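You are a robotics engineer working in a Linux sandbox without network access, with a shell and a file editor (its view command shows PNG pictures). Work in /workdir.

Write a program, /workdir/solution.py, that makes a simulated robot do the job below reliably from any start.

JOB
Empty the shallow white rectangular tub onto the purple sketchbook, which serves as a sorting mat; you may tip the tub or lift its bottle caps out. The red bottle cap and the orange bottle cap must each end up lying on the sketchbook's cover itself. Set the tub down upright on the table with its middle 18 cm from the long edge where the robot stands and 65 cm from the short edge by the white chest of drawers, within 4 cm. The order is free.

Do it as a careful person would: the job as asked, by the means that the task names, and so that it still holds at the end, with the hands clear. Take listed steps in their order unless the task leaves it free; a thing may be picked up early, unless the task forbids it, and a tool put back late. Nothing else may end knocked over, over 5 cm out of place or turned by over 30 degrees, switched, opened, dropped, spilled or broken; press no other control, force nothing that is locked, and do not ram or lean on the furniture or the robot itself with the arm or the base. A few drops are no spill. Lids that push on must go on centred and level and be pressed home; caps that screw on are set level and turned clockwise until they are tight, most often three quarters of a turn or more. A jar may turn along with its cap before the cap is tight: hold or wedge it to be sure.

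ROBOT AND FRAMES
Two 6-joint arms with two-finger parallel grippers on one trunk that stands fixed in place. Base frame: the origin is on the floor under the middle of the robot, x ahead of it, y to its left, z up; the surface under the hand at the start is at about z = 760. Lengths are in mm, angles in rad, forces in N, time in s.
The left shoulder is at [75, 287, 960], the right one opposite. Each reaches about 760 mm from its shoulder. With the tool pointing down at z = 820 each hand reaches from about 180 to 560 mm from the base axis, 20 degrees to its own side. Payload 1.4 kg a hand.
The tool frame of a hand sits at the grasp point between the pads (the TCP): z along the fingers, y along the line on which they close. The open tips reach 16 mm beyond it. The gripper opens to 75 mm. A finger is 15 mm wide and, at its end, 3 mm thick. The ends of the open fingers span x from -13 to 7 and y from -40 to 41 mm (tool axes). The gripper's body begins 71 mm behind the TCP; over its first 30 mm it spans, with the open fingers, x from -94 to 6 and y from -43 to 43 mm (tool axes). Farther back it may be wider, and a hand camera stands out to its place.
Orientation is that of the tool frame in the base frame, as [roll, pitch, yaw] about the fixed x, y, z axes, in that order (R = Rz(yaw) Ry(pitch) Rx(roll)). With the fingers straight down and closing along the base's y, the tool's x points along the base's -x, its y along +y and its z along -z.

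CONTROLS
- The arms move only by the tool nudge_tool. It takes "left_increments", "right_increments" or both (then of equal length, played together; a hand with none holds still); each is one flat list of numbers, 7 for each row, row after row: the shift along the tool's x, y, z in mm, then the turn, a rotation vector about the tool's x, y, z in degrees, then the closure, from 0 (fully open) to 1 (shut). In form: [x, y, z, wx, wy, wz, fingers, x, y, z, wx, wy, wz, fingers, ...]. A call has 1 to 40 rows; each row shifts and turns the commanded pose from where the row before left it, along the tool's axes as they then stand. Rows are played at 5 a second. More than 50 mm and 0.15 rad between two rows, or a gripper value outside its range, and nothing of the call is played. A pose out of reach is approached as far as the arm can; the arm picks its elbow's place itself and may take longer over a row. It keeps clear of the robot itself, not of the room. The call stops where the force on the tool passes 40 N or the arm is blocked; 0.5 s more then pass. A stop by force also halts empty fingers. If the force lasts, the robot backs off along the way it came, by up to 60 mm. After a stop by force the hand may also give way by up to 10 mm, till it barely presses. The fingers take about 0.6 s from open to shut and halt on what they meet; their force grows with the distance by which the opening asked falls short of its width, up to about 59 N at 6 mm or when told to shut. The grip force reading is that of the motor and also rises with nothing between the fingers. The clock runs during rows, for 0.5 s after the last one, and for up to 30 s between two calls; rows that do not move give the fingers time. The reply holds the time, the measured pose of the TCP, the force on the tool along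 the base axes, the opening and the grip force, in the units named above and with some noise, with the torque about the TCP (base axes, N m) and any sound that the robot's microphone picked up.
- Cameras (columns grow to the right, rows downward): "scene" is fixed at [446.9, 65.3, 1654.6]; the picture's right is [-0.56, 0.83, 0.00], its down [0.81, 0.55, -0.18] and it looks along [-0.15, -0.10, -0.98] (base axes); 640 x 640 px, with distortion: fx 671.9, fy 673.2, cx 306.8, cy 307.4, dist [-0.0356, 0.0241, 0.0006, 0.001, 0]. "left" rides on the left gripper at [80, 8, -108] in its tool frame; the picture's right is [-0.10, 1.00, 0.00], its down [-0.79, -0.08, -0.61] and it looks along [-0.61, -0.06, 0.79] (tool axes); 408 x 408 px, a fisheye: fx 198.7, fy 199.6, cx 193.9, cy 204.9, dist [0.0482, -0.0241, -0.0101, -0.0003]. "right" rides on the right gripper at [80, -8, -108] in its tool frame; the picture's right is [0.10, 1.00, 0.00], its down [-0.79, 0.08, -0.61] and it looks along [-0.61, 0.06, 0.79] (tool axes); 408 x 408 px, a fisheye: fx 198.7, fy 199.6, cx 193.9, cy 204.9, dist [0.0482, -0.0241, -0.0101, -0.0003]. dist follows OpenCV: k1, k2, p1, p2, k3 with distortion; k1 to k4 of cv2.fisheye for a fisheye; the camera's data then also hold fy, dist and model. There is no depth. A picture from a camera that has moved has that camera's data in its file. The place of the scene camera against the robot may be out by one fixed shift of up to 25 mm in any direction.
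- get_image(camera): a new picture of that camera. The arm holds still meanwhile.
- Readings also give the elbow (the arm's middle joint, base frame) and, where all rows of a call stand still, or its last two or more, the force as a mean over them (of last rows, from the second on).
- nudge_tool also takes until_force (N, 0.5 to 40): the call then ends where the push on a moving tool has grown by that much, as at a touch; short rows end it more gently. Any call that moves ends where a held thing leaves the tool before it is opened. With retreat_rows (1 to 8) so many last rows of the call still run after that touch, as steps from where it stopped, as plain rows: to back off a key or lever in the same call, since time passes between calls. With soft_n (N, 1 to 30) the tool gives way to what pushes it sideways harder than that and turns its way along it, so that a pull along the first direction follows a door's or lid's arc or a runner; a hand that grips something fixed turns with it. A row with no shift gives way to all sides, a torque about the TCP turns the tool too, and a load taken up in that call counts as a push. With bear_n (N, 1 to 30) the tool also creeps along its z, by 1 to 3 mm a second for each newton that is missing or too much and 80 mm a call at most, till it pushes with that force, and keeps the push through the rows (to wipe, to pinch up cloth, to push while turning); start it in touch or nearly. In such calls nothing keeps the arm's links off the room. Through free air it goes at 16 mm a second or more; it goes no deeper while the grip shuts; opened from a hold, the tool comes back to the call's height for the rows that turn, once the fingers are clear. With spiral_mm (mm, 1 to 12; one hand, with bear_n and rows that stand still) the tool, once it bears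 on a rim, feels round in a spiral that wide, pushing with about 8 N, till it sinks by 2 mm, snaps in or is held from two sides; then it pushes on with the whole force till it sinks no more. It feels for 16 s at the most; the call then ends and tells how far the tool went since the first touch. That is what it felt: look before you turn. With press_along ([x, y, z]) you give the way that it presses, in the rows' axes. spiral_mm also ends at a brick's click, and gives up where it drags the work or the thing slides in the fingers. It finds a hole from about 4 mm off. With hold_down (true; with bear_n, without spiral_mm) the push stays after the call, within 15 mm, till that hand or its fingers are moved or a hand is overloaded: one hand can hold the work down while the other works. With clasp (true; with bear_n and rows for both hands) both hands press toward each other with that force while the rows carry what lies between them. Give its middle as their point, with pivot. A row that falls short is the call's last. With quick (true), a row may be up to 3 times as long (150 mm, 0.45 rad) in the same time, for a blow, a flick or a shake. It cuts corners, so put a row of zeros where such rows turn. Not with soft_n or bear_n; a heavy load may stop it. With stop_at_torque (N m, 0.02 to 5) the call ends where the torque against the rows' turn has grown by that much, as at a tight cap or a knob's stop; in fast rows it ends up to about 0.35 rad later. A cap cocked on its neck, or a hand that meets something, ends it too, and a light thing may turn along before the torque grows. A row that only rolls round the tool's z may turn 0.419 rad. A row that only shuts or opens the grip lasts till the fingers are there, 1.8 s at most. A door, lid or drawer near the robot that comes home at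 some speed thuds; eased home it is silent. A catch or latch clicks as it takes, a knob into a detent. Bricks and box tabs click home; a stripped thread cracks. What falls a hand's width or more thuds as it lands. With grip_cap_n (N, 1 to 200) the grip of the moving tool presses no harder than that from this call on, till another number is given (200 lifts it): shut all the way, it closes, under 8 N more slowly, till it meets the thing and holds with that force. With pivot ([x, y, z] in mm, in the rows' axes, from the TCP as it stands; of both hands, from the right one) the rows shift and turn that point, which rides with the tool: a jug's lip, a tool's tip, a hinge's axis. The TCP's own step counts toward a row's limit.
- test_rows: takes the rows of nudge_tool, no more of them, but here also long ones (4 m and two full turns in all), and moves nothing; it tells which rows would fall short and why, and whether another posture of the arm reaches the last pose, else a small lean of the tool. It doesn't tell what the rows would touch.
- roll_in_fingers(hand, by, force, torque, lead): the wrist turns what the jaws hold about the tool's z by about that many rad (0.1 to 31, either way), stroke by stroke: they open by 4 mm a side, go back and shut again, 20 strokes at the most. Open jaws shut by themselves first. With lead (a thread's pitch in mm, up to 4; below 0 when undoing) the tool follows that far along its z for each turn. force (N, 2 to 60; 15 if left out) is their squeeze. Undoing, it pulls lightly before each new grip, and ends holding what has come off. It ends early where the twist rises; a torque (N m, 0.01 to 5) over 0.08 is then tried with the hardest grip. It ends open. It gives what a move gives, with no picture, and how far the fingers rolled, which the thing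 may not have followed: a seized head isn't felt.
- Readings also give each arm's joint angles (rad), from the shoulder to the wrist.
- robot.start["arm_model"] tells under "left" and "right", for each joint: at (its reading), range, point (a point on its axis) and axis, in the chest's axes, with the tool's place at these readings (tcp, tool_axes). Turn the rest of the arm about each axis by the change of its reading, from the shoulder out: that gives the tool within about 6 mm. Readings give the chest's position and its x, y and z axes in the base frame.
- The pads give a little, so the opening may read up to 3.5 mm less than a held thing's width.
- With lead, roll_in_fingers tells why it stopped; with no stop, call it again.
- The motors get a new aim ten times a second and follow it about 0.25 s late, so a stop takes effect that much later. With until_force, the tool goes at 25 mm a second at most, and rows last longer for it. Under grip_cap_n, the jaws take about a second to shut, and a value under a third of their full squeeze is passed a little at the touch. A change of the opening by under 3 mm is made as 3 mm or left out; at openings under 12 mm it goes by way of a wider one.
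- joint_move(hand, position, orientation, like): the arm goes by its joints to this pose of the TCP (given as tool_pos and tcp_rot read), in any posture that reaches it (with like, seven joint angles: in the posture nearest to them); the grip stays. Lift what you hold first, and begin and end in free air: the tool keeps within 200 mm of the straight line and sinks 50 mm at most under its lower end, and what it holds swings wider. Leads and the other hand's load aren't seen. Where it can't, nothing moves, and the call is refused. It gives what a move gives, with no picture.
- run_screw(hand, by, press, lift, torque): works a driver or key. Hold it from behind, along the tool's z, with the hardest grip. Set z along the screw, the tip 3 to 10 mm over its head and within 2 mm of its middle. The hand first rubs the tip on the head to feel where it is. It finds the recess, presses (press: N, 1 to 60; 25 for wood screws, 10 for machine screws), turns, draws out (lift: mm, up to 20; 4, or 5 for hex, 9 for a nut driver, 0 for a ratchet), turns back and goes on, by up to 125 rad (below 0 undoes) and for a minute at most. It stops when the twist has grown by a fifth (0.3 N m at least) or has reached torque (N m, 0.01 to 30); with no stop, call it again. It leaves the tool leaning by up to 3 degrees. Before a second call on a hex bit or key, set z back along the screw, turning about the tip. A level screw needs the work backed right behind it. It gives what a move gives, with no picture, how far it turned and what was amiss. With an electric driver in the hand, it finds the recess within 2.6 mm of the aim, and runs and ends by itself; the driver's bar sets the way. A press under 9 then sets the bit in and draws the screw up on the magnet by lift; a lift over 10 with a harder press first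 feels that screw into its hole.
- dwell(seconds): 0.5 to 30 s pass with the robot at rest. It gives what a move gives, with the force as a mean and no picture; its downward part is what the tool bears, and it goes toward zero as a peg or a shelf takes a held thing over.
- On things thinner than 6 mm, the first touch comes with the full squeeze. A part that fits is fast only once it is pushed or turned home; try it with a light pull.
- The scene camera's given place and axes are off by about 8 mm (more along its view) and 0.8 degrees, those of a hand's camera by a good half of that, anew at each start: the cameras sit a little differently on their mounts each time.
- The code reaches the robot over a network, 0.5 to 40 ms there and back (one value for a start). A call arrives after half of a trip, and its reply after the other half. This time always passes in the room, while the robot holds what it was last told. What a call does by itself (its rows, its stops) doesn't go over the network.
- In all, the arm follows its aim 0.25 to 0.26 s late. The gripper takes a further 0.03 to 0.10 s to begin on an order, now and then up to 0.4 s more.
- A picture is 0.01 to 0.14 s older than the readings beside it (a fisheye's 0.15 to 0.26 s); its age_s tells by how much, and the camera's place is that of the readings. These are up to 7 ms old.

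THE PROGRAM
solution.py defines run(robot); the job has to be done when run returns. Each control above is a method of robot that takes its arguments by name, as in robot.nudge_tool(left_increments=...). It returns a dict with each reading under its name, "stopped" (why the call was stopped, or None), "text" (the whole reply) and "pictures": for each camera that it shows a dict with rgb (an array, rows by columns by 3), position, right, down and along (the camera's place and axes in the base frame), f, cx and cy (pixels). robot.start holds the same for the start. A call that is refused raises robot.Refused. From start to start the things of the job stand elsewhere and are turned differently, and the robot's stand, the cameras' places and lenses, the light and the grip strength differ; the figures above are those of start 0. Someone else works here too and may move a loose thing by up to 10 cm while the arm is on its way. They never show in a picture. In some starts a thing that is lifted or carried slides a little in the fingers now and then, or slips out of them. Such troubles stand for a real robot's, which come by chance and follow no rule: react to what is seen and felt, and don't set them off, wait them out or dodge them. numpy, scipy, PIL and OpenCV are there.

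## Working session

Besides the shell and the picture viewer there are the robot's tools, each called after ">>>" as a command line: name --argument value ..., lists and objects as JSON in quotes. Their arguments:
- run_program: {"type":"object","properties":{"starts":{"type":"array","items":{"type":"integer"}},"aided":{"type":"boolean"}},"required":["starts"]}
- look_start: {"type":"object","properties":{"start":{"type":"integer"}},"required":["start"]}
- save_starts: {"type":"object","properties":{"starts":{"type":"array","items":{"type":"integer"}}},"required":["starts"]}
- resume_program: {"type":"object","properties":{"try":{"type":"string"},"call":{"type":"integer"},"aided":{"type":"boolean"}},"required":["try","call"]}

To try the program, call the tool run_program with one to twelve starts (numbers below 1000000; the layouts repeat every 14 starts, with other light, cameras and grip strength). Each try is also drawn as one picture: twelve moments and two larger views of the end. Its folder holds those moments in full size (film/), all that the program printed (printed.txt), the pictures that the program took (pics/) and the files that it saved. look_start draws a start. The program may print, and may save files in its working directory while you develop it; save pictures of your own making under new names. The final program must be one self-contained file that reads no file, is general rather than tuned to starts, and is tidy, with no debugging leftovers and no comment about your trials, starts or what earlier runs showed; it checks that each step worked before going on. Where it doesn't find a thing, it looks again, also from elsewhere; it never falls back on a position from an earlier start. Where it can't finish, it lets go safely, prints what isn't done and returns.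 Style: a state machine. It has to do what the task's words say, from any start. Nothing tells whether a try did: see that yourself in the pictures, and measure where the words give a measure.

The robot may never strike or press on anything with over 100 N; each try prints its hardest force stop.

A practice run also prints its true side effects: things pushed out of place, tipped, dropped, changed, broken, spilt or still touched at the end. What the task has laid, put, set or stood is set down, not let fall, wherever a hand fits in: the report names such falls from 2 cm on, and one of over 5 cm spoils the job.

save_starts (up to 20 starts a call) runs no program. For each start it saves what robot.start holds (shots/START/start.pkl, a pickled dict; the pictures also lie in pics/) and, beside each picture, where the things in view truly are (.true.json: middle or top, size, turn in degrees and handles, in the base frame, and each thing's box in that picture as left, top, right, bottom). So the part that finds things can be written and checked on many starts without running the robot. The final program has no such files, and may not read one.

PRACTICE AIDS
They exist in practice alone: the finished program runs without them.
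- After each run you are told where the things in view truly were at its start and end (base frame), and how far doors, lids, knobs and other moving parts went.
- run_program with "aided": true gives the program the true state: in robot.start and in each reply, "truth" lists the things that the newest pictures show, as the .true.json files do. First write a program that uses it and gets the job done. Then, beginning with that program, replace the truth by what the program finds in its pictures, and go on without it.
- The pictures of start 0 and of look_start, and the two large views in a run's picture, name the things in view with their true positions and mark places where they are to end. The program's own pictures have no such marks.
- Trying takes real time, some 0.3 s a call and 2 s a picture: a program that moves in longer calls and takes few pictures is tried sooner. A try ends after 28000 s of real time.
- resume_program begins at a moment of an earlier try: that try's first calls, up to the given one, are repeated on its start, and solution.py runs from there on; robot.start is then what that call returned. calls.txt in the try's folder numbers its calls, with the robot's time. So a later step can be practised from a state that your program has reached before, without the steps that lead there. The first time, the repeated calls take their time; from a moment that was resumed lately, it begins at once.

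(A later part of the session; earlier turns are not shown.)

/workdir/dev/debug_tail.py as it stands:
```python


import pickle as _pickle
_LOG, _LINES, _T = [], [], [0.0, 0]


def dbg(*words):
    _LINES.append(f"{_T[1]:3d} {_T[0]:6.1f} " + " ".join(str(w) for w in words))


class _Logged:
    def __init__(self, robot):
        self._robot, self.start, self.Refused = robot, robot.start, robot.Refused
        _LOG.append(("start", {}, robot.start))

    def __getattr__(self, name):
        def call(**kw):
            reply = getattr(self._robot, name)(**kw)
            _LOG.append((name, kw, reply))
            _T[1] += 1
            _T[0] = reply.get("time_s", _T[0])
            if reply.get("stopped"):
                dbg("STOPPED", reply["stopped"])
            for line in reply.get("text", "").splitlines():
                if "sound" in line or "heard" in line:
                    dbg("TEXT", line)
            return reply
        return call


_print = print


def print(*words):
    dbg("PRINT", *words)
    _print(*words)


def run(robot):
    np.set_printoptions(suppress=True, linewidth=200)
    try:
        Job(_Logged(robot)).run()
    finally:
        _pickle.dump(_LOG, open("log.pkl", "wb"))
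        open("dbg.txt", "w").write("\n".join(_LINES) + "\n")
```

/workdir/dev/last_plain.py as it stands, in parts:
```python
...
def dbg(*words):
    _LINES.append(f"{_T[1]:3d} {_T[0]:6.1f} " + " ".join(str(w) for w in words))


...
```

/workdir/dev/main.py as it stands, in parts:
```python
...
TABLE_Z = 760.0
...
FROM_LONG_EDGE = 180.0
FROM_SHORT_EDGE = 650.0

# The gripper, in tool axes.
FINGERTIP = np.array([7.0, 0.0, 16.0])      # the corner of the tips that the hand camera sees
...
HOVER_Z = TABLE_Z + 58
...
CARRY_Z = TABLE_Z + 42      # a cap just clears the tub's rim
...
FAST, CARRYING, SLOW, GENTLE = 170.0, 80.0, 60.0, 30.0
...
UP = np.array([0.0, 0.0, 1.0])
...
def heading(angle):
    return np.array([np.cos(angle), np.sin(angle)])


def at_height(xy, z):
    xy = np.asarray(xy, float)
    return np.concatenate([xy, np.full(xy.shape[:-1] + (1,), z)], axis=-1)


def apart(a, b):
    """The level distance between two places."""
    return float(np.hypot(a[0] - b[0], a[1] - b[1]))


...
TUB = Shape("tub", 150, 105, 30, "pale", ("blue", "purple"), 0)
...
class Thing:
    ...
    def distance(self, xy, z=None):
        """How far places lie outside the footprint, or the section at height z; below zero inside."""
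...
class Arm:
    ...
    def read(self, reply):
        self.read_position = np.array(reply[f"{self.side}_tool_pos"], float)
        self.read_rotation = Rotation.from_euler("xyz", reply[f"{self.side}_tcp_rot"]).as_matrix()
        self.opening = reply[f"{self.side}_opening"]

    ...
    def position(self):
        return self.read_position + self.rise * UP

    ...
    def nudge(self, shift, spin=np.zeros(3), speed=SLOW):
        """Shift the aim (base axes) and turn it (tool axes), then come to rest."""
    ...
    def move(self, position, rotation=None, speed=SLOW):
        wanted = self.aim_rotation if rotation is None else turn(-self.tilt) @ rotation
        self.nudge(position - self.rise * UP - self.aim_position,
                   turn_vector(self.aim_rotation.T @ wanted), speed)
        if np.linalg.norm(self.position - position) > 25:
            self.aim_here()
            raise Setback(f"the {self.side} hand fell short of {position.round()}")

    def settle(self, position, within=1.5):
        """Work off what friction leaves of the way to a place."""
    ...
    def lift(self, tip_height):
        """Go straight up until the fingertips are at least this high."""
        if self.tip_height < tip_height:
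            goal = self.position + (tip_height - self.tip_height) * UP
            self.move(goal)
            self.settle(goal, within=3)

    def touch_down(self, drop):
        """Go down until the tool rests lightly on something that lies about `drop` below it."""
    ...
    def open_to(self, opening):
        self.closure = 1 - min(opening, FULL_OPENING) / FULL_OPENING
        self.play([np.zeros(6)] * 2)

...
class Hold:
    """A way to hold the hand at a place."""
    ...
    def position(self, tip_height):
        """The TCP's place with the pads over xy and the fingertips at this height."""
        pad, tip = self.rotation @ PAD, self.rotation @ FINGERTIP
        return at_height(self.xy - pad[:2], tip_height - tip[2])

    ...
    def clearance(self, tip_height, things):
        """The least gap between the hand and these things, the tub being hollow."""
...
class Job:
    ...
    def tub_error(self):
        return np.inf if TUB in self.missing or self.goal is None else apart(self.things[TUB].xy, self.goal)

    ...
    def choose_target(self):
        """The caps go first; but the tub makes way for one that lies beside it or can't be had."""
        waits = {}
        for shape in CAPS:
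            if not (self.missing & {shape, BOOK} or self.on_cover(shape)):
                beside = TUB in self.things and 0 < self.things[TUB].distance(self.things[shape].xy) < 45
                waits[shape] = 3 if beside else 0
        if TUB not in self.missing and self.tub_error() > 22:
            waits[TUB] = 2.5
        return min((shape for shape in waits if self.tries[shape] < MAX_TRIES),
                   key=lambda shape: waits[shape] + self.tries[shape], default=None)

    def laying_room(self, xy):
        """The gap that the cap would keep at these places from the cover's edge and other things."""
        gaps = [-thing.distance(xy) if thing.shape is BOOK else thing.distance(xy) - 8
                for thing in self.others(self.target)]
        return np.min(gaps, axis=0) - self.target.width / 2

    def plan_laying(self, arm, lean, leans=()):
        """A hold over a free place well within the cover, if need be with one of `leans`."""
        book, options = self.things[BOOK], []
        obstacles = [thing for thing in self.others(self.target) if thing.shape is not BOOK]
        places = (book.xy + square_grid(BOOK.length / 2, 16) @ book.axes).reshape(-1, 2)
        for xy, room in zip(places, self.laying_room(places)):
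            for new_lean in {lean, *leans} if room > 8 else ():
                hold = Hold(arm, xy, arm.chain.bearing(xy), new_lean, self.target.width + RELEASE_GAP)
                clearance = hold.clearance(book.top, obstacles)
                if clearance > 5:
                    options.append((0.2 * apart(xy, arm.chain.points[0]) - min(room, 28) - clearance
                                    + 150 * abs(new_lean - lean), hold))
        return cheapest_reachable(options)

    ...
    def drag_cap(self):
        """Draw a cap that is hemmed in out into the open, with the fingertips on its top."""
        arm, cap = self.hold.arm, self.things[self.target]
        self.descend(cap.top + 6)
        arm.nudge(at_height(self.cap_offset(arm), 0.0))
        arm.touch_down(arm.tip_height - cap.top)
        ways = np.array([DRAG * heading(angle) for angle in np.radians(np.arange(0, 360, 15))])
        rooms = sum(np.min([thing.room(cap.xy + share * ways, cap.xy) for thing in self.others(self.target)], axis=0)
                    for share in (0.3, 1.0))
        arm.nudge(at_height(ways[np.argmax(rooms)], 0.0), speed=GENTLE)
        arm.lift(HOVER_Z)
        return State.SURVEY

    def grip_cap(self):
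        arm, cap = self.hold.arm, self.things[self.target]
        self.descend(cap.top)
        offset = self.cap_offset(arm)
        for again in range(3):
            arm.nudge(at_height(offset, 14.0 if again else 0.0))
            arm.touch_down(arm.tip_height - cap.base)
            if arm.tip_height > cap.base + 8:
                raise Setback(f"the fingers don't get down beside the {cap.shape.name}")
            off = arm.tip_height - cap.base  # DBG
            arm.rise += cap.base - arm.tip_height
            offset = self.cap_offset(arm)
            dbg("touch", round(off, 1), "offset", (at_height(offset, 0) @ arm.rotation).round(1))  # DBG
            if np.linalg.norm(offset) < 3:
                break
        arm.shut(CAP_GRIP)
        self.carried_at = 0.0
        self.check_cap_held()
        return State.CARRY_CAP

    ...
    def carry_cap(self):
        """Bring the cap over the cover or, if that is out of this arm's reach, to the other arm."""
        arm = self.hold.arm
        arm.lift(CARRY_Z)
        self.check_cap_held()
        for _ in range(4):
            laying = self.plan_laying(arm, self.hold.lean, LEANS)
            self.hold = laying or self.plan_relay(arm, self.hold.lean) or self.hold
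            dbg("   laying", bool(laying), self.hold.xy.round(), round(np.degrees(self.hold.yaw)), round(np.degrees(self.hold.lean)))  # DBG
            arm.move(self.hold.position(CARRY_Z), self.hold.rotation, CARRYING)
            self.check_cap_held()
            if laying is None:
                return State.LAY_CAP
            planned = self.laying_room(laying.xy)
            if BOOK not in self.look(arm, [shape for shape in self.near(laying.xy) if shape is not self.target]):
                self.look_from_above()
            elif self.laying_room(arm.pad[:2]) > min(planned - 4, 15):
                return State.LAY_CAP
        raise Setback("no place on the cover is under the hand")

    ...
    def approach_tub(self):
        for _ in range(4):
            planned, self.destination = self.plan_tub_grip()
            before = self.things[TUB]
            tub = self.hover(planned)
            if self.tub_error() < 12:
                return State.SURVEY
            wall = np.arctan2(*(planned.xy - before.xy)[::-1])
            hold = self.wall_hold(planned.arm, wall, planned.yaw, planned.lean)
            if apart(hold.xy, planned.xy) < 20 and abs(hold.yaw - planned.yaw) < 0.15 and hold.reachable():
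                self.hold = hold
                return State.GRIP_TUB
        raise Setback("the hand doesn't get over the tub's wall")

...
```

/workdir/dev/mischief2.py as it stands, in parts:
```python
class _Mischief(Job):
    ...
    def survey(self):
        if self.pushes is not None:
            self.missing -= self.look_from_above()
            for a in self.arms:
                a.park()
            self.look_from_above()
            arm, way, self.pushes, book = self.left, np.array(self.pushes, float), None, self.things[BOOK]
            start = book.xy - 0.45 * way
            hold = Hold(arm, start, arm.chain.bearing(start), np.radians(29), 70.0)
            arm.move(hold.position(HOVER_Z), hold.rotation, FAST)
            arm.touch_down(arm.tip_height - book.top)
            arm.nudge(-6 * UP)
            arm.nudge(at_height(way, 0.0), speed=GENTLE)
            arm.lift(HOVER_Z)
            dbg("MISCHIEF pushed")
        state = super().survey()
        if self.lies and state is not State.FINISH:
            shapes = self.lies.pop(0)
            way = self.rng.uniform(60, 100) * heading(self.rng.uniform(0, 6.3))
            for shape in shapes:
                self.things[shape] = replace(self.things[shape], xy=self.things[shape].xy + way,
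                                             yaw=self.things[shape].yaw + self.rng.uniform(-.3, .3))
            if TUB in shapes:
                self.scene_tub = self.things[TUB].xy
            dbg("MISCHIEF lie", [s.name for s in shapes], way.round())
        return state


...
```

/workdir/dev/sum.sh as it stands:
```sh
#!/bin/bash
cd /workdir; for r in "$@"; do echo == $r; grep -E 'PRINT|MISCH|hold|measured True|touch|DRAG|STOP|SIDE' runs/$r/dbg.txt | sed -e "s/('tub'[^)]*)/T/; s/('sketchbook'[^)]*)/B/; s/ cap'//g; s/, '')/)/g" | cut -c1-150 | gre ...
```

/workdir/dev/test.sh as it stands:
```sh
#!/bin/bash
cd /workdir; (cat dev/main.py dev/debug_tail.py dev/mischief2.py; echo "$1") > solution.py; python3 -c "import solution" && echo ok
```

```bash
cd /workdir; grep -v 'aim \[' runs/015_start12/dbg.txt | cut -c1-220 | sed -n 5,60p
```

```text
 17   11.7    measured False [('red cap', [367.7, 63.9], 0, 760.0, ''), ('orange cap', [378.9, 2.5], 0, 760.0, '')] [0. 0. 0.] 0.0
 17   11.7    measured False [('tub', [378.4, 32.9], 91, 760.0, ''), ('sketchbook', [602.9, 107.5], 91, 760.0, ''), ('red cap', [367.9, 63.5], 0, 762.0, ''), ('orange cap', [379.2, 2.3], 0, 762.0, '')] [0. 0. 0.] 0.0
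 24   21.4    measured False [('tub', [378.4, 32.5], 90, 760.0, ''), ('sketchbook', [600.5, 106.0], 91, 760.0, ''), ('red cap', [367.7, 63.8], 0, 762.0, ''), ('orange cap', [378.9, 2.4], 0, 762.0, '')] [0. 0. 0.] 0.0
 35   40.4 MISCHIEF pushed
 39   45.9    measured False [('tub', [378.4, 32.5], 90, 760.0, ''), ('sketchbook', [607.4, 103.7], 93, 760.0, ''), ('red cap', [367.8, 63.8], 0, 762.0, ''), ('orange cap', [378.8, 2.4], 0, 762.0, '')] [0. 0. 0.] 0.0
 39   45.9 -- APPROACH_CAP
 39   45.9    hold left [368.  64.] -40 15 48
 42   53.6    measured True [('tub', [379.1, 37.7], 90, 760.0, ''), ('red cap', [367.4, 68.4], 0, 762.0, ''), ('orange cap', [378.7, 9.4], 0, 762.0, '')] [-0.7 -4.6  0. ] 4.2
 42   53.6 -- GRIP_CAP
 52   62.9 touch 0.7 offset [-1.2  2.6  0.3]
 53   65.6 -- CARRY_CAP
 54   67.1    laying True [557. 171.] -15 15
 56   70.8    measured True [('sketchbook', [607.5, 104.3], 94, 760.0, '')] [ 0.2 -4.9  0. ] 3.5
 56   70.8    laying True [555. 165.] -15 15
 58   72.2    measured True [('sketchbook', [606.3, 101.8], 93, 760.0, '')] [ 0.4 -4.9  0. ] 3.5
 58   72.2    laying True [555. 163.] -15 15
 60   73.5    measured True [('sketchbook', [606.1, 100.9], 93, 760.0, '')] [ 0.4 -4.9  0. ] 3.5
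 60   73.5    laying True [555. 162.] -16 15
 62   74.9    measured True [('sketchbook', [606.1, 101.3], 93, 760.0, '')] [ 0.3 -4.9  0. ] 3.5
 62   74.9 PRINT CARRY_CAP: no place on the cover is under the hand
 62   74.9 -- LET_GO
 69   85.4 -- SURVEY
 70   85.4    measured False [('tub', [386.4, 39.1], 90, 760.0, ''), ('sketchbook', [607.9, 108.3], 93, 760.0, ''), ('red cap', [551.9, 173.8], 0, 773.0, ''), ('orange cap', [385.7, 7.9], 0, 762.0, '')] [0. 0. 0.] 0.0
 70   85.4 -- APPROACH_CAP
 70   85.4    hold left [386.   8.] -60 22 55
 73   93.4    measured True [('tub', [385.5, 39.4], 90, 760.0, ''), ('orange cap', [383.6, 9.4], 0, 762.0, '')] [-0.6 -4.5  0. ] 3.6
 73   93.4 -- GRIP_CAP
 84  103.2 touch -0.9 offset [-0.8  4.4  0.4]
 90  108.4 touch 0.2 offset [-3.9  3.1  1.7]
 96  113.6 touch 0.0 offset [-4.8  3.1  2. ]
 97  116.5 -- CARRY_CAP
 98  118.0    laying True [575. 107.] -21 22
100  121.4    measured True [('sketchbook', [606.6, 102.5], 94, 760.0, '')] [-0.8 -5.5  0. ] 4.4
100  121.4 -- LAY_CAP
104  126.3 laid orange cap [568. 105. 780.] touch 0.3 margin 35.0
106  129.1 -- SURVEY
109  133.4    measured False [('tub', [400.4, 33.7], 91, 760.0, ''), ('sketchbook', [606.7, 108.5], 93, 760.0, ''), ('red cap', [550.9, 174.1], 0, 773.0, ''), ('orange cap', [572.5, 108.0], 0, 773.0, '')] [0. 0. 0.] 0.0
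109  133.4 -- APPROACH_TUB
109  133.4    hold right [349.  33.] 91 15 34.0
112  140.7    measured True [('tub', [400.9, 40.9], 96, 760.0, '')] [-2.5  1.9  0. ] -1.6
112  140.7 -- GRIP_TUB
117  147.4 pinch 1.0 11.1 [401.  42.] [0.84 0.  ] 0.8
117  147.4 -- CARRY_TUB
120  149.7 held [0.84 0.02] [0.84 0.  ] 16.6
122  152.3 held [0.83 0.  ] [0.84 0.  ] 13.5
123  154.6 -- SET_TUB
129  161.2 set -6.5
133  164.9    measured True [('tub', [408.1, -207.7], 95, 760.0, '')] [-1.5  3.3  0. ] -0.8
133  164.9 -- SURVEY
135  169.6    measured False [('tub', [405.4, -205.6], 91, 760.0, ''), ('sketchbook', [607.2, 115.7], 93, 760.0, ''), ('red cap', [551.3, 181.4], 0, 773.0, ''), ('orange cap', [573.0, 115.2], 0, 773.0, '')] [0. 0. 0.] 0.
135  169.6 PRINT done: both caps lie on the sketchbook, the tub stands 2 mm from its place
```

```bash
cd /workdir; python3 - <<'EOF'
s=open('dev/main.py').read()
def sub(a,b):
    global s
    assert s.count(a)==1,(s.count(a),a)
    s=s.replace(a,b)
sub('''                    options.append((0.2 * apart(xy, arm.chain.points[0]) - min(room, 28) - clearance
                                    + 150 * abs(new_lean - lean), hold))
''','''                    options.append((0.2 * apart(xy, arm.chain.points[0]) - min(room, 28) - 2 * min(room, 18)
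                                    - clearance + 150 * abs(new_lean - lean), hold))
''')
sub('''            planned = self.laying_room(laying.xy)
''','''            arm.settle(laying.position(CARRY_Z), within=4)
            planned = self.laying_room(laying.xy)
''')
sub('min(planned - 4, 15)','min(planned - 5, 13)')
sub('''        for again in range(3):
            arm.nudge(at_height(offset, 14.0 if again else 0.0))
''','''        for again in range(3):
            if again:
                arm.nudge(16 * UP)
            arm.nudge(at_height(offset, 0.0))
''')
sub('''            if np.linalg.norm(offset) < 3:
''','''            if abs(offset @ heading(self.hold.yaw)) < 4:
''')
open('dev/main.py','w').write(s)
s=open('dev/mischief2.py').read()
a=s.index('            start = book.xy - 0.45'); b=s.index('            arm.lift(HOVER_Z)\n            dbg("MISCHIEF pushed")')
s=s[:a]+'''            for dy in range(0, 100, 5):
                start = book.xy + [0, dy]
                while book.distance(start) < 16:
                    start = start - [2, 0]
                hold = Hold(arm, start, -0.3, np.radians(35), 0.0)
                if self.things[TUB].distance(start) > 5 and hold.clearance(TABLE_Z + 4, [self.things[TUB]]) > 6:
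                    break
            arm.open_to(0)
            arm.move(hold.position(HOVER_Z), hold.rotation, FAST)
            arm.move(hold.position(TABLE_Z + 6))
            arm.nudge(at_height(way, 0.0), speed=GENTLE)
            arm.nudge(at_height(-0.3 * way, 5.0))
'''+s[b:]
open('dev/mischief2.py','w').write(s)
EOF
dev/test.sh 'PUSH = (105, -35)'
```

```text
ok
```

>>> run_program --starts '[5,9,12]' --aided true

```text
start 5: the program ran to its end; ended at 165 s after 124 calls; force stops 0; side effects: none; picture: runs/016_start5/film.png
truly, at the start (base frame, mm): bottle cap middle [420.0, 110.0, 768.0], turned -90.0 degrees; sketchbook middle [603.0, 106.0, 766.0], turned -177.0 degrees; bottle cap middle [430.0, 50.0, 770.0], turned -90.0 degrees; cap tub middle [430.0, 80.0, 775.0], turned -90.0 degrees; craft table top [680.0, -250.0, 760.0], turned -90.0 degrees; bottle cap middle [620.0, -50.0, 766.0], turned -90.0 degrees; postcard-size canvas board middle [615.0, 375.0, 762.0], turned -95.0 degrees; violet paint jar middle [655.0, -267.0, 779.0], turned -98.0 degrees; paint jar lid middle [690.0, -35.0, 765.0], turned -70.0 degrees; grass painting middle [661.0, -250.0, 760.0], its own corners [[587.0, -147.0, 760.0], [590.0, -358.0, 760.0], [738.0, -354.0, 760.0], [737.0, -145.0, 760.0]], 100% lying open; wide flat paintbrush middle [613.0, -371.0, 794.0], turned 66.0 degrees; pen cap middle [725.0, 343.0, 766.0], turned 5.0 degrees; mixing cup middle [633.0, -337.0, 775.0], turned -90.0 degrees
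truly, at the end (base frame, mm): bottle cap middle [621.0, 128.0, 779.0], turned -119.0 degrees; sketchbook middle [633.0, 82.0, 766.0], turned 172.0 degrees; bottle cap middle [599.0, 50.0, 781.0], turned -84.0 degrees; cap tub middle [457.0, -150.0, 775.0], turned -90.0 degrees; craft table top [680.0, -250.0, 760.0], turned -90.0 degrees; wide flat paintbrush middle [613.0, -371.0, 794.0], turned 66.0 degrees; postcard-size canvas board middle [615.0, 375.0, 762.0], turned -95.0 degrees; mixing cup middle [633.0, -337.0, 775.0], turned -90.0 degrees; pen drawer middle [504.0, 130.0, 656.0], slid to 0.0 (shut 0.0, open 320.0); violet paint jar middle [655.0, -267.0, 779.0], turned -98.0 degrees
truly, parts that move: desk fan speed dial turns from 0 (shut) to 120 (open) degrees: 0 at the start, 0 to 0 on the way, 0 at the end; desk fan vanes turns from 0 (shut) to 180 (open) degrees: 0 at the start, 0 to 0 on the way, 0 at the end; pen drawer slides from 0 (shut) to 320 (open) mm: 0 at the start, 0 to 0 on the way, 0 at the end
the tub's place is at [ 459. -144.]
done: both caps lie on the sketchbook, the tub stands 6 mm from its place

start 9: the program ran to its end; ended at 164 s after 126 calls; force stops 0; side effects: none; picture: runs/016_start9/film.png
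truly, at the start (base frame, mm): bottle cap middle [420.0, 110.0, 768.0], turned -90.0 degrees; sketchbook middle [603.0, 95.0, 766.0], turned -89.0 degrees; bottle cap middle [430.0, 50.0, 770.0], turned -90.0 degrees; cap tub middle [430.0, 80.0, 775.0], turned -90.0 degrees; craft table top [680.0, -250.0, 760.0], turned -90.0 degrees; postcard-size canvas board middle [615.0, 375.0, 762.0], turned -95.0 degrees; bottle cap middle [620.0, -50.0, 766.0], turned -90.0 degrees
truly, at the end (base frame, mm): bottle cap middle [543.0, 116.0, 779.0], turned -82.0 degrees; sketchbook middle [603.0, 95.0, 766.0], turned -88.0 degrees; bottle cap middle [544.0, 57.0, 781.0], turned -57.0 degrees; cap tub middle [460.0, -157.0, 775.0], turned -92.0 degrees; craft table top [680.0, -250.0, 760.0], turned -90.0 degrees; wide flat paintbrush middle [613.0, -371.0, 794.0], turned 66.0 degrees; postcard-size canvas board middle [615.0, 375.0, 762.0], turned -95.0 degrees; mixing cup middle [633.0, -337.0, 775.0], turned -90.0 degrees; pen drawer middle [504.0, 130.0, 656.0], slid to 0.0 (shut 0.0, open 320.0); violet paint jar middle [655.0, -267.0, 779.0], turned -98.0 degrees
truly, parts that move: spare paint drawer slides from 0 (shut) to 320 (open) mm: 0 at the start, 0 to 0 on the way, 0 at the end; pen drawer slides from 0 (shut) to 320 (open) mm: 0 at the start, 0 to 0 on the way, 0 at the end; desk fan speed dial turns from 0 (shut) to 120 (open) degrees: 0 at the start, 0 to 0 on the way, 0 at the end
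the tub's place is at [ 459. -157.]
done: both caps lie on the sketchbook, the tub stands 6 mm from its place

start 12: the program ran to its end; ended at 159 s after 123 calls; force stops 0; side effects: none; picture: runs/016_start12/film.png
truly, at the start (base frame, mm): bottle cap middle [370.0, 60.0, 768.0], turned -90.0 degrees; sketchbook middle [597.0, 101.0, 766.0], turned 1.0 degrees; bottle cap middle [380.0, 0.0, 770.0], turned -90.0 degrees; cap tub middle [380.0, 30.0, 775.0], turned -90.0 degrees; craft table top [630.0, -300.0, 760.0], turned -90.0 degrees; bottle cap middle [570.0, -100.0, 766.0], turned -90.0 degrees; postcard-size canvas board middle [565.0, 325.0, 762.0], turned -95.0 degrees; paint jar lid middle [640.0, -85.0, 765.0], turned -70.0 degrees; violet paint jar middle [605.0, -317.0, 779.0], turned -98.0 degrees; grass painting middle [611.0, -301.0, 760.0], its own corners [[537.0, -197.0, 760.0], [540.0, -408.0, 760.0], [688.0, -405.0, 760.0], [687.0, -195.0, 760.0]], 100% lying open; wide flat paintbrush middle [563.0, -421.0, 794.0], turned 66.0 degrees; mixing cup middle [583.0, -387.0, 775.0], turned -90.0 degrees; paint jar lid middle [715.0, -115.0, 794.0], turned -80.0 degrees
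truly, at the end (base frame, mm): bottle cap middle [572.0, 153.0, 779.0], turned -65.0 degrees; sketchbook middle [597.0, 101.0, 766.0], turned 1.0 degrees; bottle cap middle [572.0, 90.0, 781.0], turned -50.0 degrees; cap tub middle [404.0, -217.0, 775.0], turned -90.0 degrees; craft table top [630.0, -300.0, 760.0], turned -90.0 degrees; wide flat paintbrush middle [563.0, -421.0, 794.0], turned 66.0 degrees; postcard-size canvas board middle [565.0, 325.0, 762.0], turned -95.0 degrees; mixing cup middle [583.0, -387.0, 775.0], turned -90.0 degrees; violet paint jar middle [605.0, -317.0, 779.0], turned -98.0 degrees; grass painting middle [611.0, -301.0, 760.0], its own corners [[537.0, -197.0, 760.0], [540.0, -408.0, 760.0], [688.0, -405.0, 760.0], [687.0, -195.0, 760.0]], 100% lying open; bottle cap middle [570.0, -100.0, 766.0], turned -90.0 degrees; sketch pen middle [670.0, 346.0, 765.0], turned 5.0 degrees
truly, parts that move: pen drawer slides from 0 (shut) to 320 (open) mm: 0 at the start, 0 to 0 on the way, 0 at the end; desk fan speed dial turns from 0 (shut) to 120 (open) degrees: 0 at the start, 0 to 0 on the way, 0 at the end; desk fan vanes turns from 0 (shut) to 180 (open) degrees: 0 at the start, 0 to 0 on the way, 0 at the end
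the tub's place is at [ 407. -207.]
done: both caps lie on the sketchbook, the tub stands 3 mm from its place
```

```bash
cd /workdir; python3 - <<'EOF'
s=open('dev/main.py').read()
def sub(a,b):
    global s
    assert s.count(a)==1,(s.count(a),a)
    s=s.replace(a,b)
sub('self.tub_error() > 22','self.tub_error() > TUB_TOLERANCE')
sub('self.tub_error() < 12','self.tub_error() < TUB_TOLERANCE - 5')
sub('''FROM_SHORT_EDGE = 650.0
''','''FROM_SHORT_EDGE = 650.0
TUB_TOLERANCE = 16.0        # as measured; the rest of the 40 allowed is for errors of measuring
''')
open('dev/main.py','w').write(s)
s=open('dev/mischief2.py').read()
sub('''            arm.move(hold.position(TABLE_Z + 6))
''','''            arm.touch_down(arm.tip_height - TABLE_Z)
            arm.nudge(at_height(way, 0.0) * 0.5 - 3 * UP, speed=GENTLE)
            way = way * 0.5
''')
sub('book.distance(start) < 16','book.distance(start) < 24')
sub('range(0, 100, 5)','range(0, 80, 5)')
open('dev/mischief2.py','w').write(s)
EOF
dev/test.sh 'PUSH = (115, -45)'
```

```text
ok
```

>>> run_program --starts '[1,12]' --aided true

```text
start 1: the program ran to its end; ended at 161 s after 127 calls; force stops 0; side effects: none; picture: runs/017_start1/film.png
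truly, at the start (base frame, mm): bottle cap middle [320.0, 60.0, 768.0], turned -90.0 degrees; sketchbook middle [546.0, 107.0, 766.0], turned -178.0 degrees; bottle cap middle [330.0, 0.0, 770.0], turned -90.0 degrees; cap tub middle [330.0, 30.0, 775.0], turned -90.0 degrees; craft table top [580.0, -300.0, 760.0], turned -90.0 degrees; postcard-size canvas board middle [515.0, 325.0, 762.0], turned -95.0 degrees; bottle cap middle [520.0, -100.0, 766.0], turned -90.0 degrees; paint jar lid middle [590.0, -85.0, 765.0], turned -70.0 degrees; pen cap middle [625.0, 293.0, 766.0], turned 5.0 degrees; violet paint jar middle [555.0, -317.0, 779.0], turned -98.0 degrees; grass painting middle [561.0, -301.0, 760.0], its own corners [[487.0, -197.0, 760.0], [490.0, -408.0, 760.0], [638.0, -405.0, 760.0], [637.0, -195.0, 760.0]], 100% lying open; paint jar lid middle [665.0, -115.0, 794.0], turned -80.0 degrees
truly, at the end (base frame, mm): bottle cap middle [526.0, 163.0, 779.0], turned -62.0 degrees; sketchbook middle [560.0, 105.0, 766.0], turned -177.0 degrees; bottle cap middle [529.0, 85.0, 781.0], turned -56.0 degrees; cap tub middle [358.0, -207.0, 775.0], turned -90.0 degrees; craft table top [580.0, -300.0, 760.0], turned -90.0 degrees; wide flat paintbrush middle [513.0, -421.0, 794.0], turned 66.0 degrees; postcard-size canvas board middle [515.0, 325.0, 762.0], turned -95.0 degrees; mixing cup middle [533.0, -387.0, 775.0], turned -90.0 degrees; violet paint jar middle [555.0, -317.0, 779.0], turned -98.0 degrees; grass painting middle [561.0, -301.0, 760.0], its own corners [[487.0, -197.0, 760.0], [490.0, -408.0, 760.0], [638.0, -405.0, 760.0], [637.0, -195.0, 760.0]], 100% lying open; bottle cap middle [520.0, -100.0, 766.0], turned -90.0 degrees;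 sketch pen middle [620.0, 346.0, 765.0], turned 5.0 degrees; pen cap middle [625.0, 293.0, 766.0], turned 5.0 degrees; spare mixing cup middle [560.0, -605.0, 775.0], turned -50.0 degrees
truly, parts that move: desk fan speed dial turns from 0 (shut) to 120 (open) degrees: 0 at the start, 0 to 0 on the way, 0 at the end
the tub's place is at [ 357. -197.]
done: both caps lie on the sketchbook, the tub stands 3 mm from its place

start 12: the program ran to its end; ended at 178 s after 146 calls; force stops 1, the hardest at 40 N; side effects: none; picture: runs/017_start12/film.png
truly, at the start (base frame, mm): bottle cap middle [370.0, 60.0, 768.0], turned -90.0 degrees; sketchbook middle [597.0, 101.0, 766.0], turned 1.0 degrees; bottle cap middle [380.0, 0.0, 770.0], turned -90.0 degrees; cap tub middle [380.0, 30.0, 775.0], turned -90.0 degrees; craft table top [630.0, -300.0, 760.0], turned -90.0 degrees; bottle cap middle [570.0, -100.0, 766.0], turned -90.0 degrees; postcard-size canvas board middle [565.0, 325.0, 762.0], turned -95.0 degrees; paint jar lid middle [640.0, -85.0, 765.0], turned -70.0 degrees; violet paint jar middle [605.0, -317.0, 779.0], turned -98.0 degrees; grass painting middle [611.0, -301.0, 760.0], its own corners [[537.0, -197.0, 760.0], [540.0, -408.0, 760.0], [688.0, -405.0, 760.0], [687.0, -195.0, 760.0]], 100% lying open; wide flat paintbrush middle [563.0, -421.0, 794.0], turned 66.0 degrees; mixing cup middle [583.0, -387.0, 775.0], turned -90.0 degrees; paint jar lid middle [715.0, -115.0, 794.0], turned -80.0 degrees
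truly, at the end (base frame, mm): bottle cap middle [586.0, 148.0, 779.0], turned -67.0 degrees; sketchbook middle [607.0, 100.0, 766.0], turned 2.0 degrees; bottle cap middle [588.0, 83.0, 781.0], turned -72.0 degrees; cap tub middle [406.0, -216.0, 775.0], turned -92.0 degrees; craft table top [630.0, -300.0, 760.0], turned -90.0 degrees; wide flat paintbrush middle [563.0, -421.0, 794.0], turned 66.0 degrees; postcard-size canvas board middle [565.0, 325.0, 762.0], turned -95.0 degrees; mixing cup middle [583.0, -387.0, 775.0], turned -90.0 degrees; violet paint jar middle [605.0, -317.0, 779.0], turned -98.0 degrees; grass painting middle [611.0, -301.0, 760.0], its own corners [[537.0, -197.0, 760.0], [540.0, -408.0, 760.0], [688.0, -405.0, 760.0], [687.0, -195.0, 760.0]], 100% lying open; bottle cap middle [570.0, -100.0, 766.0], turned -90.0 degrees; sketch pen middle [670.0, 346.0, 765.0], turned 5.0 degrees
truly, parts that move: pen drawer slides from 0 (shut) to 320 (open) mm: 0 at the start, 0 to 0 on the way, 0 at the end; desk fan speed dial turns from 0 (shut) to 120 (open) degrees: 0 at the start, 0 to 0 on the way, 0 at the end; desk fan vanes turns from 0 (shut) to 180 (open) degrees: 0 at the start, 0 to 0 on the way, 0 at the end
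the tub's place is at [ 407. -207.]
SURVEY: stopped in row 4 (left hand): the force on the tool passed its limit at 40 N (the readings are from after the stop); the commanded pose is now the measured one
done: both caps lie on the sketchbook, the tub stands 1 mm from its place
```

```bash
cd /workdir; dev/test.sh 'TUB_FIRST = True
_plan = Job.plan_laying
Job.plan_laying = lambda self, arm, lean, leans=(): (None if arm is self.right else _plan(self, arm, LEANS[-1]) if leans else _plan(self, arm, lean))'
```

```text
ok
```

>>> run_program --starts '[8,12,2]' --aided true

```text
start 8: the program ran to its end; ended at 184 s after 146 calls; force stops 0; side effects: none; picture: runs/018_start8/film.png
truly, at the start (base frame, mm): bottle cap middle [420.0, 60.0, 768.0], turned -90.0 degrees; sketchbook middle [616.0, 54.0, 766.0], turned 94.0 degrees; bottle cap middle [430.0, 0.0, 770.0], turned -90.0 degrees; cap tub middle [430.0, 30.0, 775.0], turned -90.0 degrees; craft table top [680.0, -300.0, 760.0], turned -90.0 degrees; bottle cap middle [620.0, -100.0, 766.0], turned -90.0 degrees; violet paint jar middle [655.0, -317.0, 779.0], turned -98.0 degrees; paint jar lid middle [690.0, -85.0, 765.0], turned -70.0 degrees; grass painting middle [661.0, -301.0, 760.0], its own corners [[587.0, -197.0, 760.0], [590.0, -408.0, 760.0], [738.0, -405.0, 760.0], [737.0, -195.0, 760.0]], 100% lying open; wide flat paintbrush middle [613.0, -421.0, 794.0], turned 66.0 degrees; mixing cup middle [633.0, -387.0, 775.0], turned -90.0 degrees; paint jar lid middle [765.0, -115.0, 794.0], turned -80.0 degrees; postcard-size canvas board middle [615.0, 325.0, 762.0], turned -95.0 degrees; white paint jar middle [765.0, -115.0, 779.0], turned -80.0 degrees
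truly, at the end (base frame, mm): bottle cap middle [567.0, 74.0, 779.0], turned -36.0 degrees; sketchbook middle [617.0, 56.0, 766.0], turned 94.0 degrees; bottle cap middle [638.0, 67.0, 781.0], turned -50.0 degrees; cap tub middle [464.0, -198.0, 775.0], turned -148.0 degrees; craft table top [680.0, -300.0, 760.0], turned -90.0 degrees; wide flat paintbrush middle [613.0, -421.0, 794.0], turned 66.0 degrees; postcard-size canvas board middle [615.0, 325.0, 762.0], turned -95.0 degrees; mixing cup middle [633.0, -387.0, 775.0], turned -90.0 degrees; violet paint jar middle [655.0, -317.0, 779.0], turned -98.0 degrees; grass painting middle [661.0, -301.0, 760.0], its own corners [[587.0, -197.0, 760.0], [590.0, -408.0, 760.0], [738.0, -405.0, 760.0], [737.0, -195.0, 760.0]], 100% lying open
truly, parts that move: desk fan speed dial turns from 0 (shut) to 120 (open) degrees: 0 at the start, 0 to 0 on the way, 0 at the end; desk fan vanes turns from 0 (shut) to 180 (open) degrees: 0 at the start, 0 to 0 on the way, 0 at the end
the tub's place is at [ 458. -198.]
done: both caps lie on the sketchbook, the tub stands 4 mm from its place

start 12: the program ran to its end; ended at 404 s after 303 calls; force stops 0; side effects: none; picture: runs/018_start12/film.png
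truly, at the start (base frame, mm): bottle cap middle [370.0, 60.0, 768.0], turned -90.0 degrees; sketchbook middle [597.0, 101.0, 766.0], turned 1.0 degrees; bottle cap middle [380.0, 0.0, 770.0], turned -90.0 degrees; cap tub middle [380.0, 30.0, 775.0], turned -90.0 degrees; craft table top [630.0, -300.0, 760.0], turned -90.0 degrees; bottle cap middle [570.0, -100.0, 766.0], turned -90.0 degrees; postcard-size canvas board middle [565.0, 325.0, 762.0], turned -95.0 degrees; paint jar lid middle [640.0, -85.0, 765.0], turned -70.0 degrees; violet paint jar middle [605.0, -317.0, 779.0], turned -98.0 degrees; grass painting middle [611.0, -301.0, 760.0], its own corners [[537.0, -197.0, 760.0], [540.0, -408.0, 760.0], [688.0, -405.0, 760.0], [687.0, -195.0, 760.0]], 100% lying open; wide flat paintbrush middle [563.0, -421.0, 794.0], turned 66.0 degrees; mixing cup middle [583.0, -387.0, 775.0], turned -90.0 degrees; paint jar lid middle [715.0, -115.0, 794.0], turned -80.0 degrees
truly, at the end (base frame, mm): bottle cap middle [406.0, -175.0, 768.0], turned -89.0 degrees; sketchbook middle [597.0, 101.0, 766.0], turned 1.0 degrees; bottle cap middle [573.0, 156.0, 781.0], turned -72.0 degrees; cap tub middle [415.0, -206.0, 775.0], turned -89.0 degrees; craft table top [630.0, -300.0, 760.0], turned -90.0 degrees; wide flat paintbrush middle [563.0, -421.0, 794.0], turned 66.0 degrees; postcard-size canvas board middle [565.0, 325.0, 762.0], turned -95.0 degrees; mixing cup middle [583.0, -387.0, 775.0], turned -90.0 degrees; violet paint jar middle [605.0, -317.0, 779.0], turned -98.0 degrees; grass painting middle [611.0, -301.0, 760.0], its own corners [[537.0, -197.0, 760.0], [540.0, -408.0, 760.0], [688.0, -405.0, 760.0], [687.0, -195.0, 760.0]], 100% lying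 open; bottle cap middle [570.0, -100.0, 766.0], turned -90.0 degrees; sketch pen middle [670.0, 346.0, 765.0], turned 5.0 degrees
truly, parts that move: pen drawer slides from 0 (shut) to 320 (open) mm: 0 at the start, 0 to 0 on the way, 0 at the end; desk fan speed dial turns from 0 (shut) to 120 (open) degrees: 0 at the start, 0 to 0 on the way, 0 at the end; desk fan vanes turns from 0 (shut) to 180 (open) degrees: 0 at the start, 0 to 0 on the way, 0 at the end
the tub's place is at [ 407. -207.]
GRIP_CAP: the red cap isn't between the fingers
GRIP_CAP: the red cap isn't between the fingers
APPROACH_CAP: the red cap isn't under the hand
GRIP_CAP: the red cap isn't between the fingers
GRIP_CAP: the red cap isn't between the fingers
GRIP_CAP: the fingers don't get down beside the red cap
GRIP_CAP: the red cap isn't between the fingers
GRIP_CAP: the red cap isn't between the fingers
GRIP_CAP: the red cap isn't between the fingers
GRIP_CAP: the red cap isn't between the fingers
NOT DONE: the red cap isn't seen lying on the sketchbook

start 2: the program ran to its end; ended at 164 s after 134 calls; force stops 0; side effects: none; picture: runs/018_start2/film.png
truly, at the start (base frame, mm): bottle cap middle [320.0, 160.0, 768.0], turned -90.0 degrees; sketchbook middle [523.0, 185.0, 766.0], turned 164.0 degrees; bottle cap middle [330.0, 100.0, 770.0], turned -90.0 degrees; cap tub middle [330.0, 130.0, 775.0], turned -90.0 degrees; craft table top [580.0, -200.0, 760.0], turned -90.0 degrees; bottle cap middle [520.0, 0.0, 766.0], turned -90.0 degrees; violet paint jar middle [555.0, -217.0, 779.0], turned -98.0 degrees; paint jar lid middle [590.0, 15.0, 765.0], turned -70.0 degrees; postcard-size canvas board middle [515.0, 425.0, 762.0], turned -95.0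 degrees; grass painting middle [561.0, -200.0, 760.0], its own corners [[487.0, -97.0, 760.0], [490.0, -308.0, 760.0], [638.0, -304.0, 760.0], [637.0, -95.0, 760.0]], 100% lying open; wide flat paintbrush middle [513.0, -321.0, 794.0], turned 66.0 degrees; mixing cup middle [533.0, -287.0, 775.0], turned -90.0 degrees; paint jar lid middle [665.0, -15.0, 794.0], turned -80.0 degrees; white paint jar middle [665.0, -15.0, 779.0], turned -80.0 degrees; pen cap middle [625.0, 393.0, 766.0], turned 5.0 degrees
truly, at the end (base frame, mm): bottle cap middle [493.0, 169.0, 779.0], turned -59.0 degrees; sketchbook middle [523.0, 185.0, 766.0], turned 164.0 degrees; bottle cap middle [513.0, 250.0, 781.0], turned -16.0 degrees; cap tub middle [360.0, -101.0, 775.0], turned -90.0 degrees; craft table top [580.0, -200.0, 760.0], turned -90.0 degrees; wide flat paintbrush middle [513.0, -321.0, 794.0], turned 66.0 degrees; postcard-size canvas board middle [515.0, 425.0, 762.0], turned -95.0 degrees; mixing cup middle [533.0, -287.0, 775.0], turned -90.0 degrees; violet paint jar middle [555.0, -217.0, 779.0], turned -98.0 degrees; grass painting middle [561.0, -200.0, 760.0], its own corners [[487.0, -97.0, 760.0], [490.0, -308.0, 760.0], [638.0, -304.0, 760.0], [637.0, -95.0, 760.0]], 100% lying open; spare mixing cup middle [560.0, -505.0, 775.0], turned -50.0 degrees; pen cap middle [625.0, 393.0, 766.0], turned 5.0 degrees; sketch pen middle [620.0, 446.0, 765.0], turned 5.0 degrees; round paintbrush middle [572.0, -600.0, 771.0], turned 0.0 degrees
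truly, parts that move: desk fan speed dial turns from 0 (shut) to 120 (open) degrees: 0 at the start, 0 to 0 on the way, 0 at the end
the tub's place is at [ 355. -106.]
done: both caps lie on the sketchbook, the tub stands 4 mm from its place
```

```bash
cd /workdir; grep -v 'aim \[' runs/018_start8/dbg.txt | cut -c1-200 | sed -n 16,50p; dev/sum.sh 018_start12 | sed -n 5,34p
```

```text
 42   47.3 set -6.6
 46   51.2    measured True [('tub', [459.2, -198.6], 86, 760.0, '')] [-1.2  1.3  0. ] -0.2
 46   51.2 -- SURVEY
 48   55.8    measured False [('tub', [453.8, -195.1], 89, 760.0, ''), ('sketchbook', [613.9, 59.9], 4, 760.0, ''), ('red cap', [446.4, -166.1], 0, 762.0, ''), ('orange cap', [453.2, -226.1], 0, 762.0
 48   55.8 -- APPROACH_CAP
 48   55.8    hold left [ 446. -166.] -80 35 42
 51   64.1    measured True [('tub', [461.0, -205.0], 87, 760.0, ''), ('red cap', [454.2, -173.2], 0, 762.0, ''), ('orange cap', [459.2, -234.2], 0, 762.0, '')] [0.9 0.9 0. ] -6.6
 51   64.1 -- GRIP_CAP
 64   75.8 touch -1.1 offset [ 1.3  2.1 -0.9]
 65   78.0 -- CARRY_CAP
 70   83.8    laying True [555.  78.] -24 35
 74   89.8    measured True [('sketchbook', [610.6, 55.5], 2, 760.0, '')] [-2.6  2.1  0. ] -5.5
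 74   89.8 -- LAY_CAP
 79   96.2 laid red cap [563.  74. 779.] touch -1.4 margin 54.0
 82  100.0 -- SURVEY
 84  103.3    measured False [('tub', [427.6, -43.5], 31, 760.0, ''), ('sketchbook', [621.7, 52.2], 3, 760.0, ''), ('red cap', [570.3, 68.4], 0, 773.0, ''), ('orange cap', [397.4, -78.6], 0, 762.0, ''
 84  103.3 -- APPROACH_CAP
 84  103.3    hold left [397. -79.] -120 29 43
 87  112.0    measured True [('tub', [429.3, -47.1], 29, 760.0, ''), ('orange cap', [398.2, -81.4], 0, 762.0, '')] [1.5 1.5 0. ] -3.3
 87  112.0 -- GRIP_CAP
 98  122.0 touch -0.5 offset [ 0.8  2.  -0.4]
 99  124.2 -- CARRY_CAP
102  127.8    laying True [639.  65.] -22 35
105  133.0    measured True [('sketchbook', [615.0, 58.3], 1, 760.0, ''), ('red cap', [569.1, 75.6], 0, 773.0, '')] [-1.7  1.2  0. ] -2.8
105  133.0 -- LAY_CAP
109  137.9 laid orange cap [642.  65. 784.] touch 3.2 margin 68.0
115  145.0 -- SURVEY
119  150.4    measured False [('tub', [434.1, -49.6], 32, 760.0, ''), ('sketchbook', [623.4, 48.5], 3, 760.0, ''), ('red cap', [572.0, 64.8], 0, 773.0, ''), ('orange cap', [644.6, 56.4], 0, 773.0, '')
119  150.4 -- APPROACH_TUB
119  150.4    hold right [407.  -6.] 32 15 34.0
121  155.3    measured True [('tub', [425.5, -32.6], 29, 760.0, '')] [-2.1  0.8  0. ] -3.5
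121  155.3 -- GRIP_TUB
127  163.1 pinch 0.8 10.8 [424. -32.] [0.86 0.02] -1.4
127  163.1 -- CARRY_TUB
132  167.5 held [0.86 0.01] [0.86 0.02] 17.3
 48   52.2    measured True [T] [-1.5  2.9  0. ] -0.2
 50   56.9    hold left [ 397. -175.] -100 35 48
 53   65.1    measured True [T, ('red, [399.3, -171.2], 0, 762.0), ('orange, [408.1, -236.2], 0, 762.0)] [-1.6 -4.1  0. ] 3.0
 53   65.1    hold left [ 399. -171.] -90 35 48
 55   68.2    measured True [T, ('red, [399.3, -171.1], 0, 762.0), ('orange, [408.3, -232.7], 0, 762.0)] [-0.6 -4.2  0. ] 2.2
 65   77.1 PRINT GRIP_CAP: the red cap isn't between the fingers
 70   84.9    hold right [ 406. -239.] 0 15 49
 73   92.7    measured True [T, ('red, [392.7, -188.8], 0, 762.0), ('orange, [403.4, -245.2], 0, 762.0)] [1.  0.9 0. ] -1.5
 83  101.6 touch -1.0 offset [ 0.6  0.2 -0.2]
 90  115.0 laid orange cap [365. -11. 769.] touch 2.9 margin -163.0
 95  121.9    hold left [ 397. -189.] -90 35 48
 97  128.7    measured True [T, ('red, [401.7, -178.5], 0, 762.0)] [-1.6 -3.8  0. ] 2.9
111  141.3 PRINT GRIP_CAP: the red cap isn't between the fingers
118  151.2    hold left [368.  -6.] 10 15 55
121  158.2    measured True [('orange, [366.8, -7.8], 0, 760.0)] [-0.6 -4.2  0. ] 2.9
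131  167.3 touch 1.1 offset [ 2.6 -0.3 -0.7]
136  177.0    measured True [B] [ 5.2 -6.6  0. ] 1.8
141  182.9 laid orange cap [571. 163. 778.] touch -2.3 margin 49.0
146  189.6    hold left [ 400. -184.] -100 35 54
149  197.8    measured True [T] [-0.6 -3.9  0. ] 1.8
149  197.8 PRINT APPROACH_CAP: the red cap isn't under the hand
151  203.0    hold left [ 401. -184.] -90 35 48
154  211.1    measured True [T, ('red, [402.2, -176.9], 0, 762.0)] [-0.8 -3.5  0. ] 2.6
166  221.9 PRINT GRIP_CAP: the red cap isn't between the fingers
173  231.6    hold left [ 401. -184.] -90 35 54
176  239.5    measured True [T, ('red, [403.6, -177.7], 0, 762.0)] [-0.7 -4.3  0. ] 2.8
187  249.3 PRINT GRIP_CAP: the red cap isn't between the fingers
194  259.6    hold left [ 402. -185.] -90 35 48
197  267.1    measured True [T, ('red, [403.4, -179.3], 0, 762.0)] [-0.4 -3.5  0. ] 2.5
208  278.6 PRINT GRIP_CAP: the fingers don't get down beside the red cap
```

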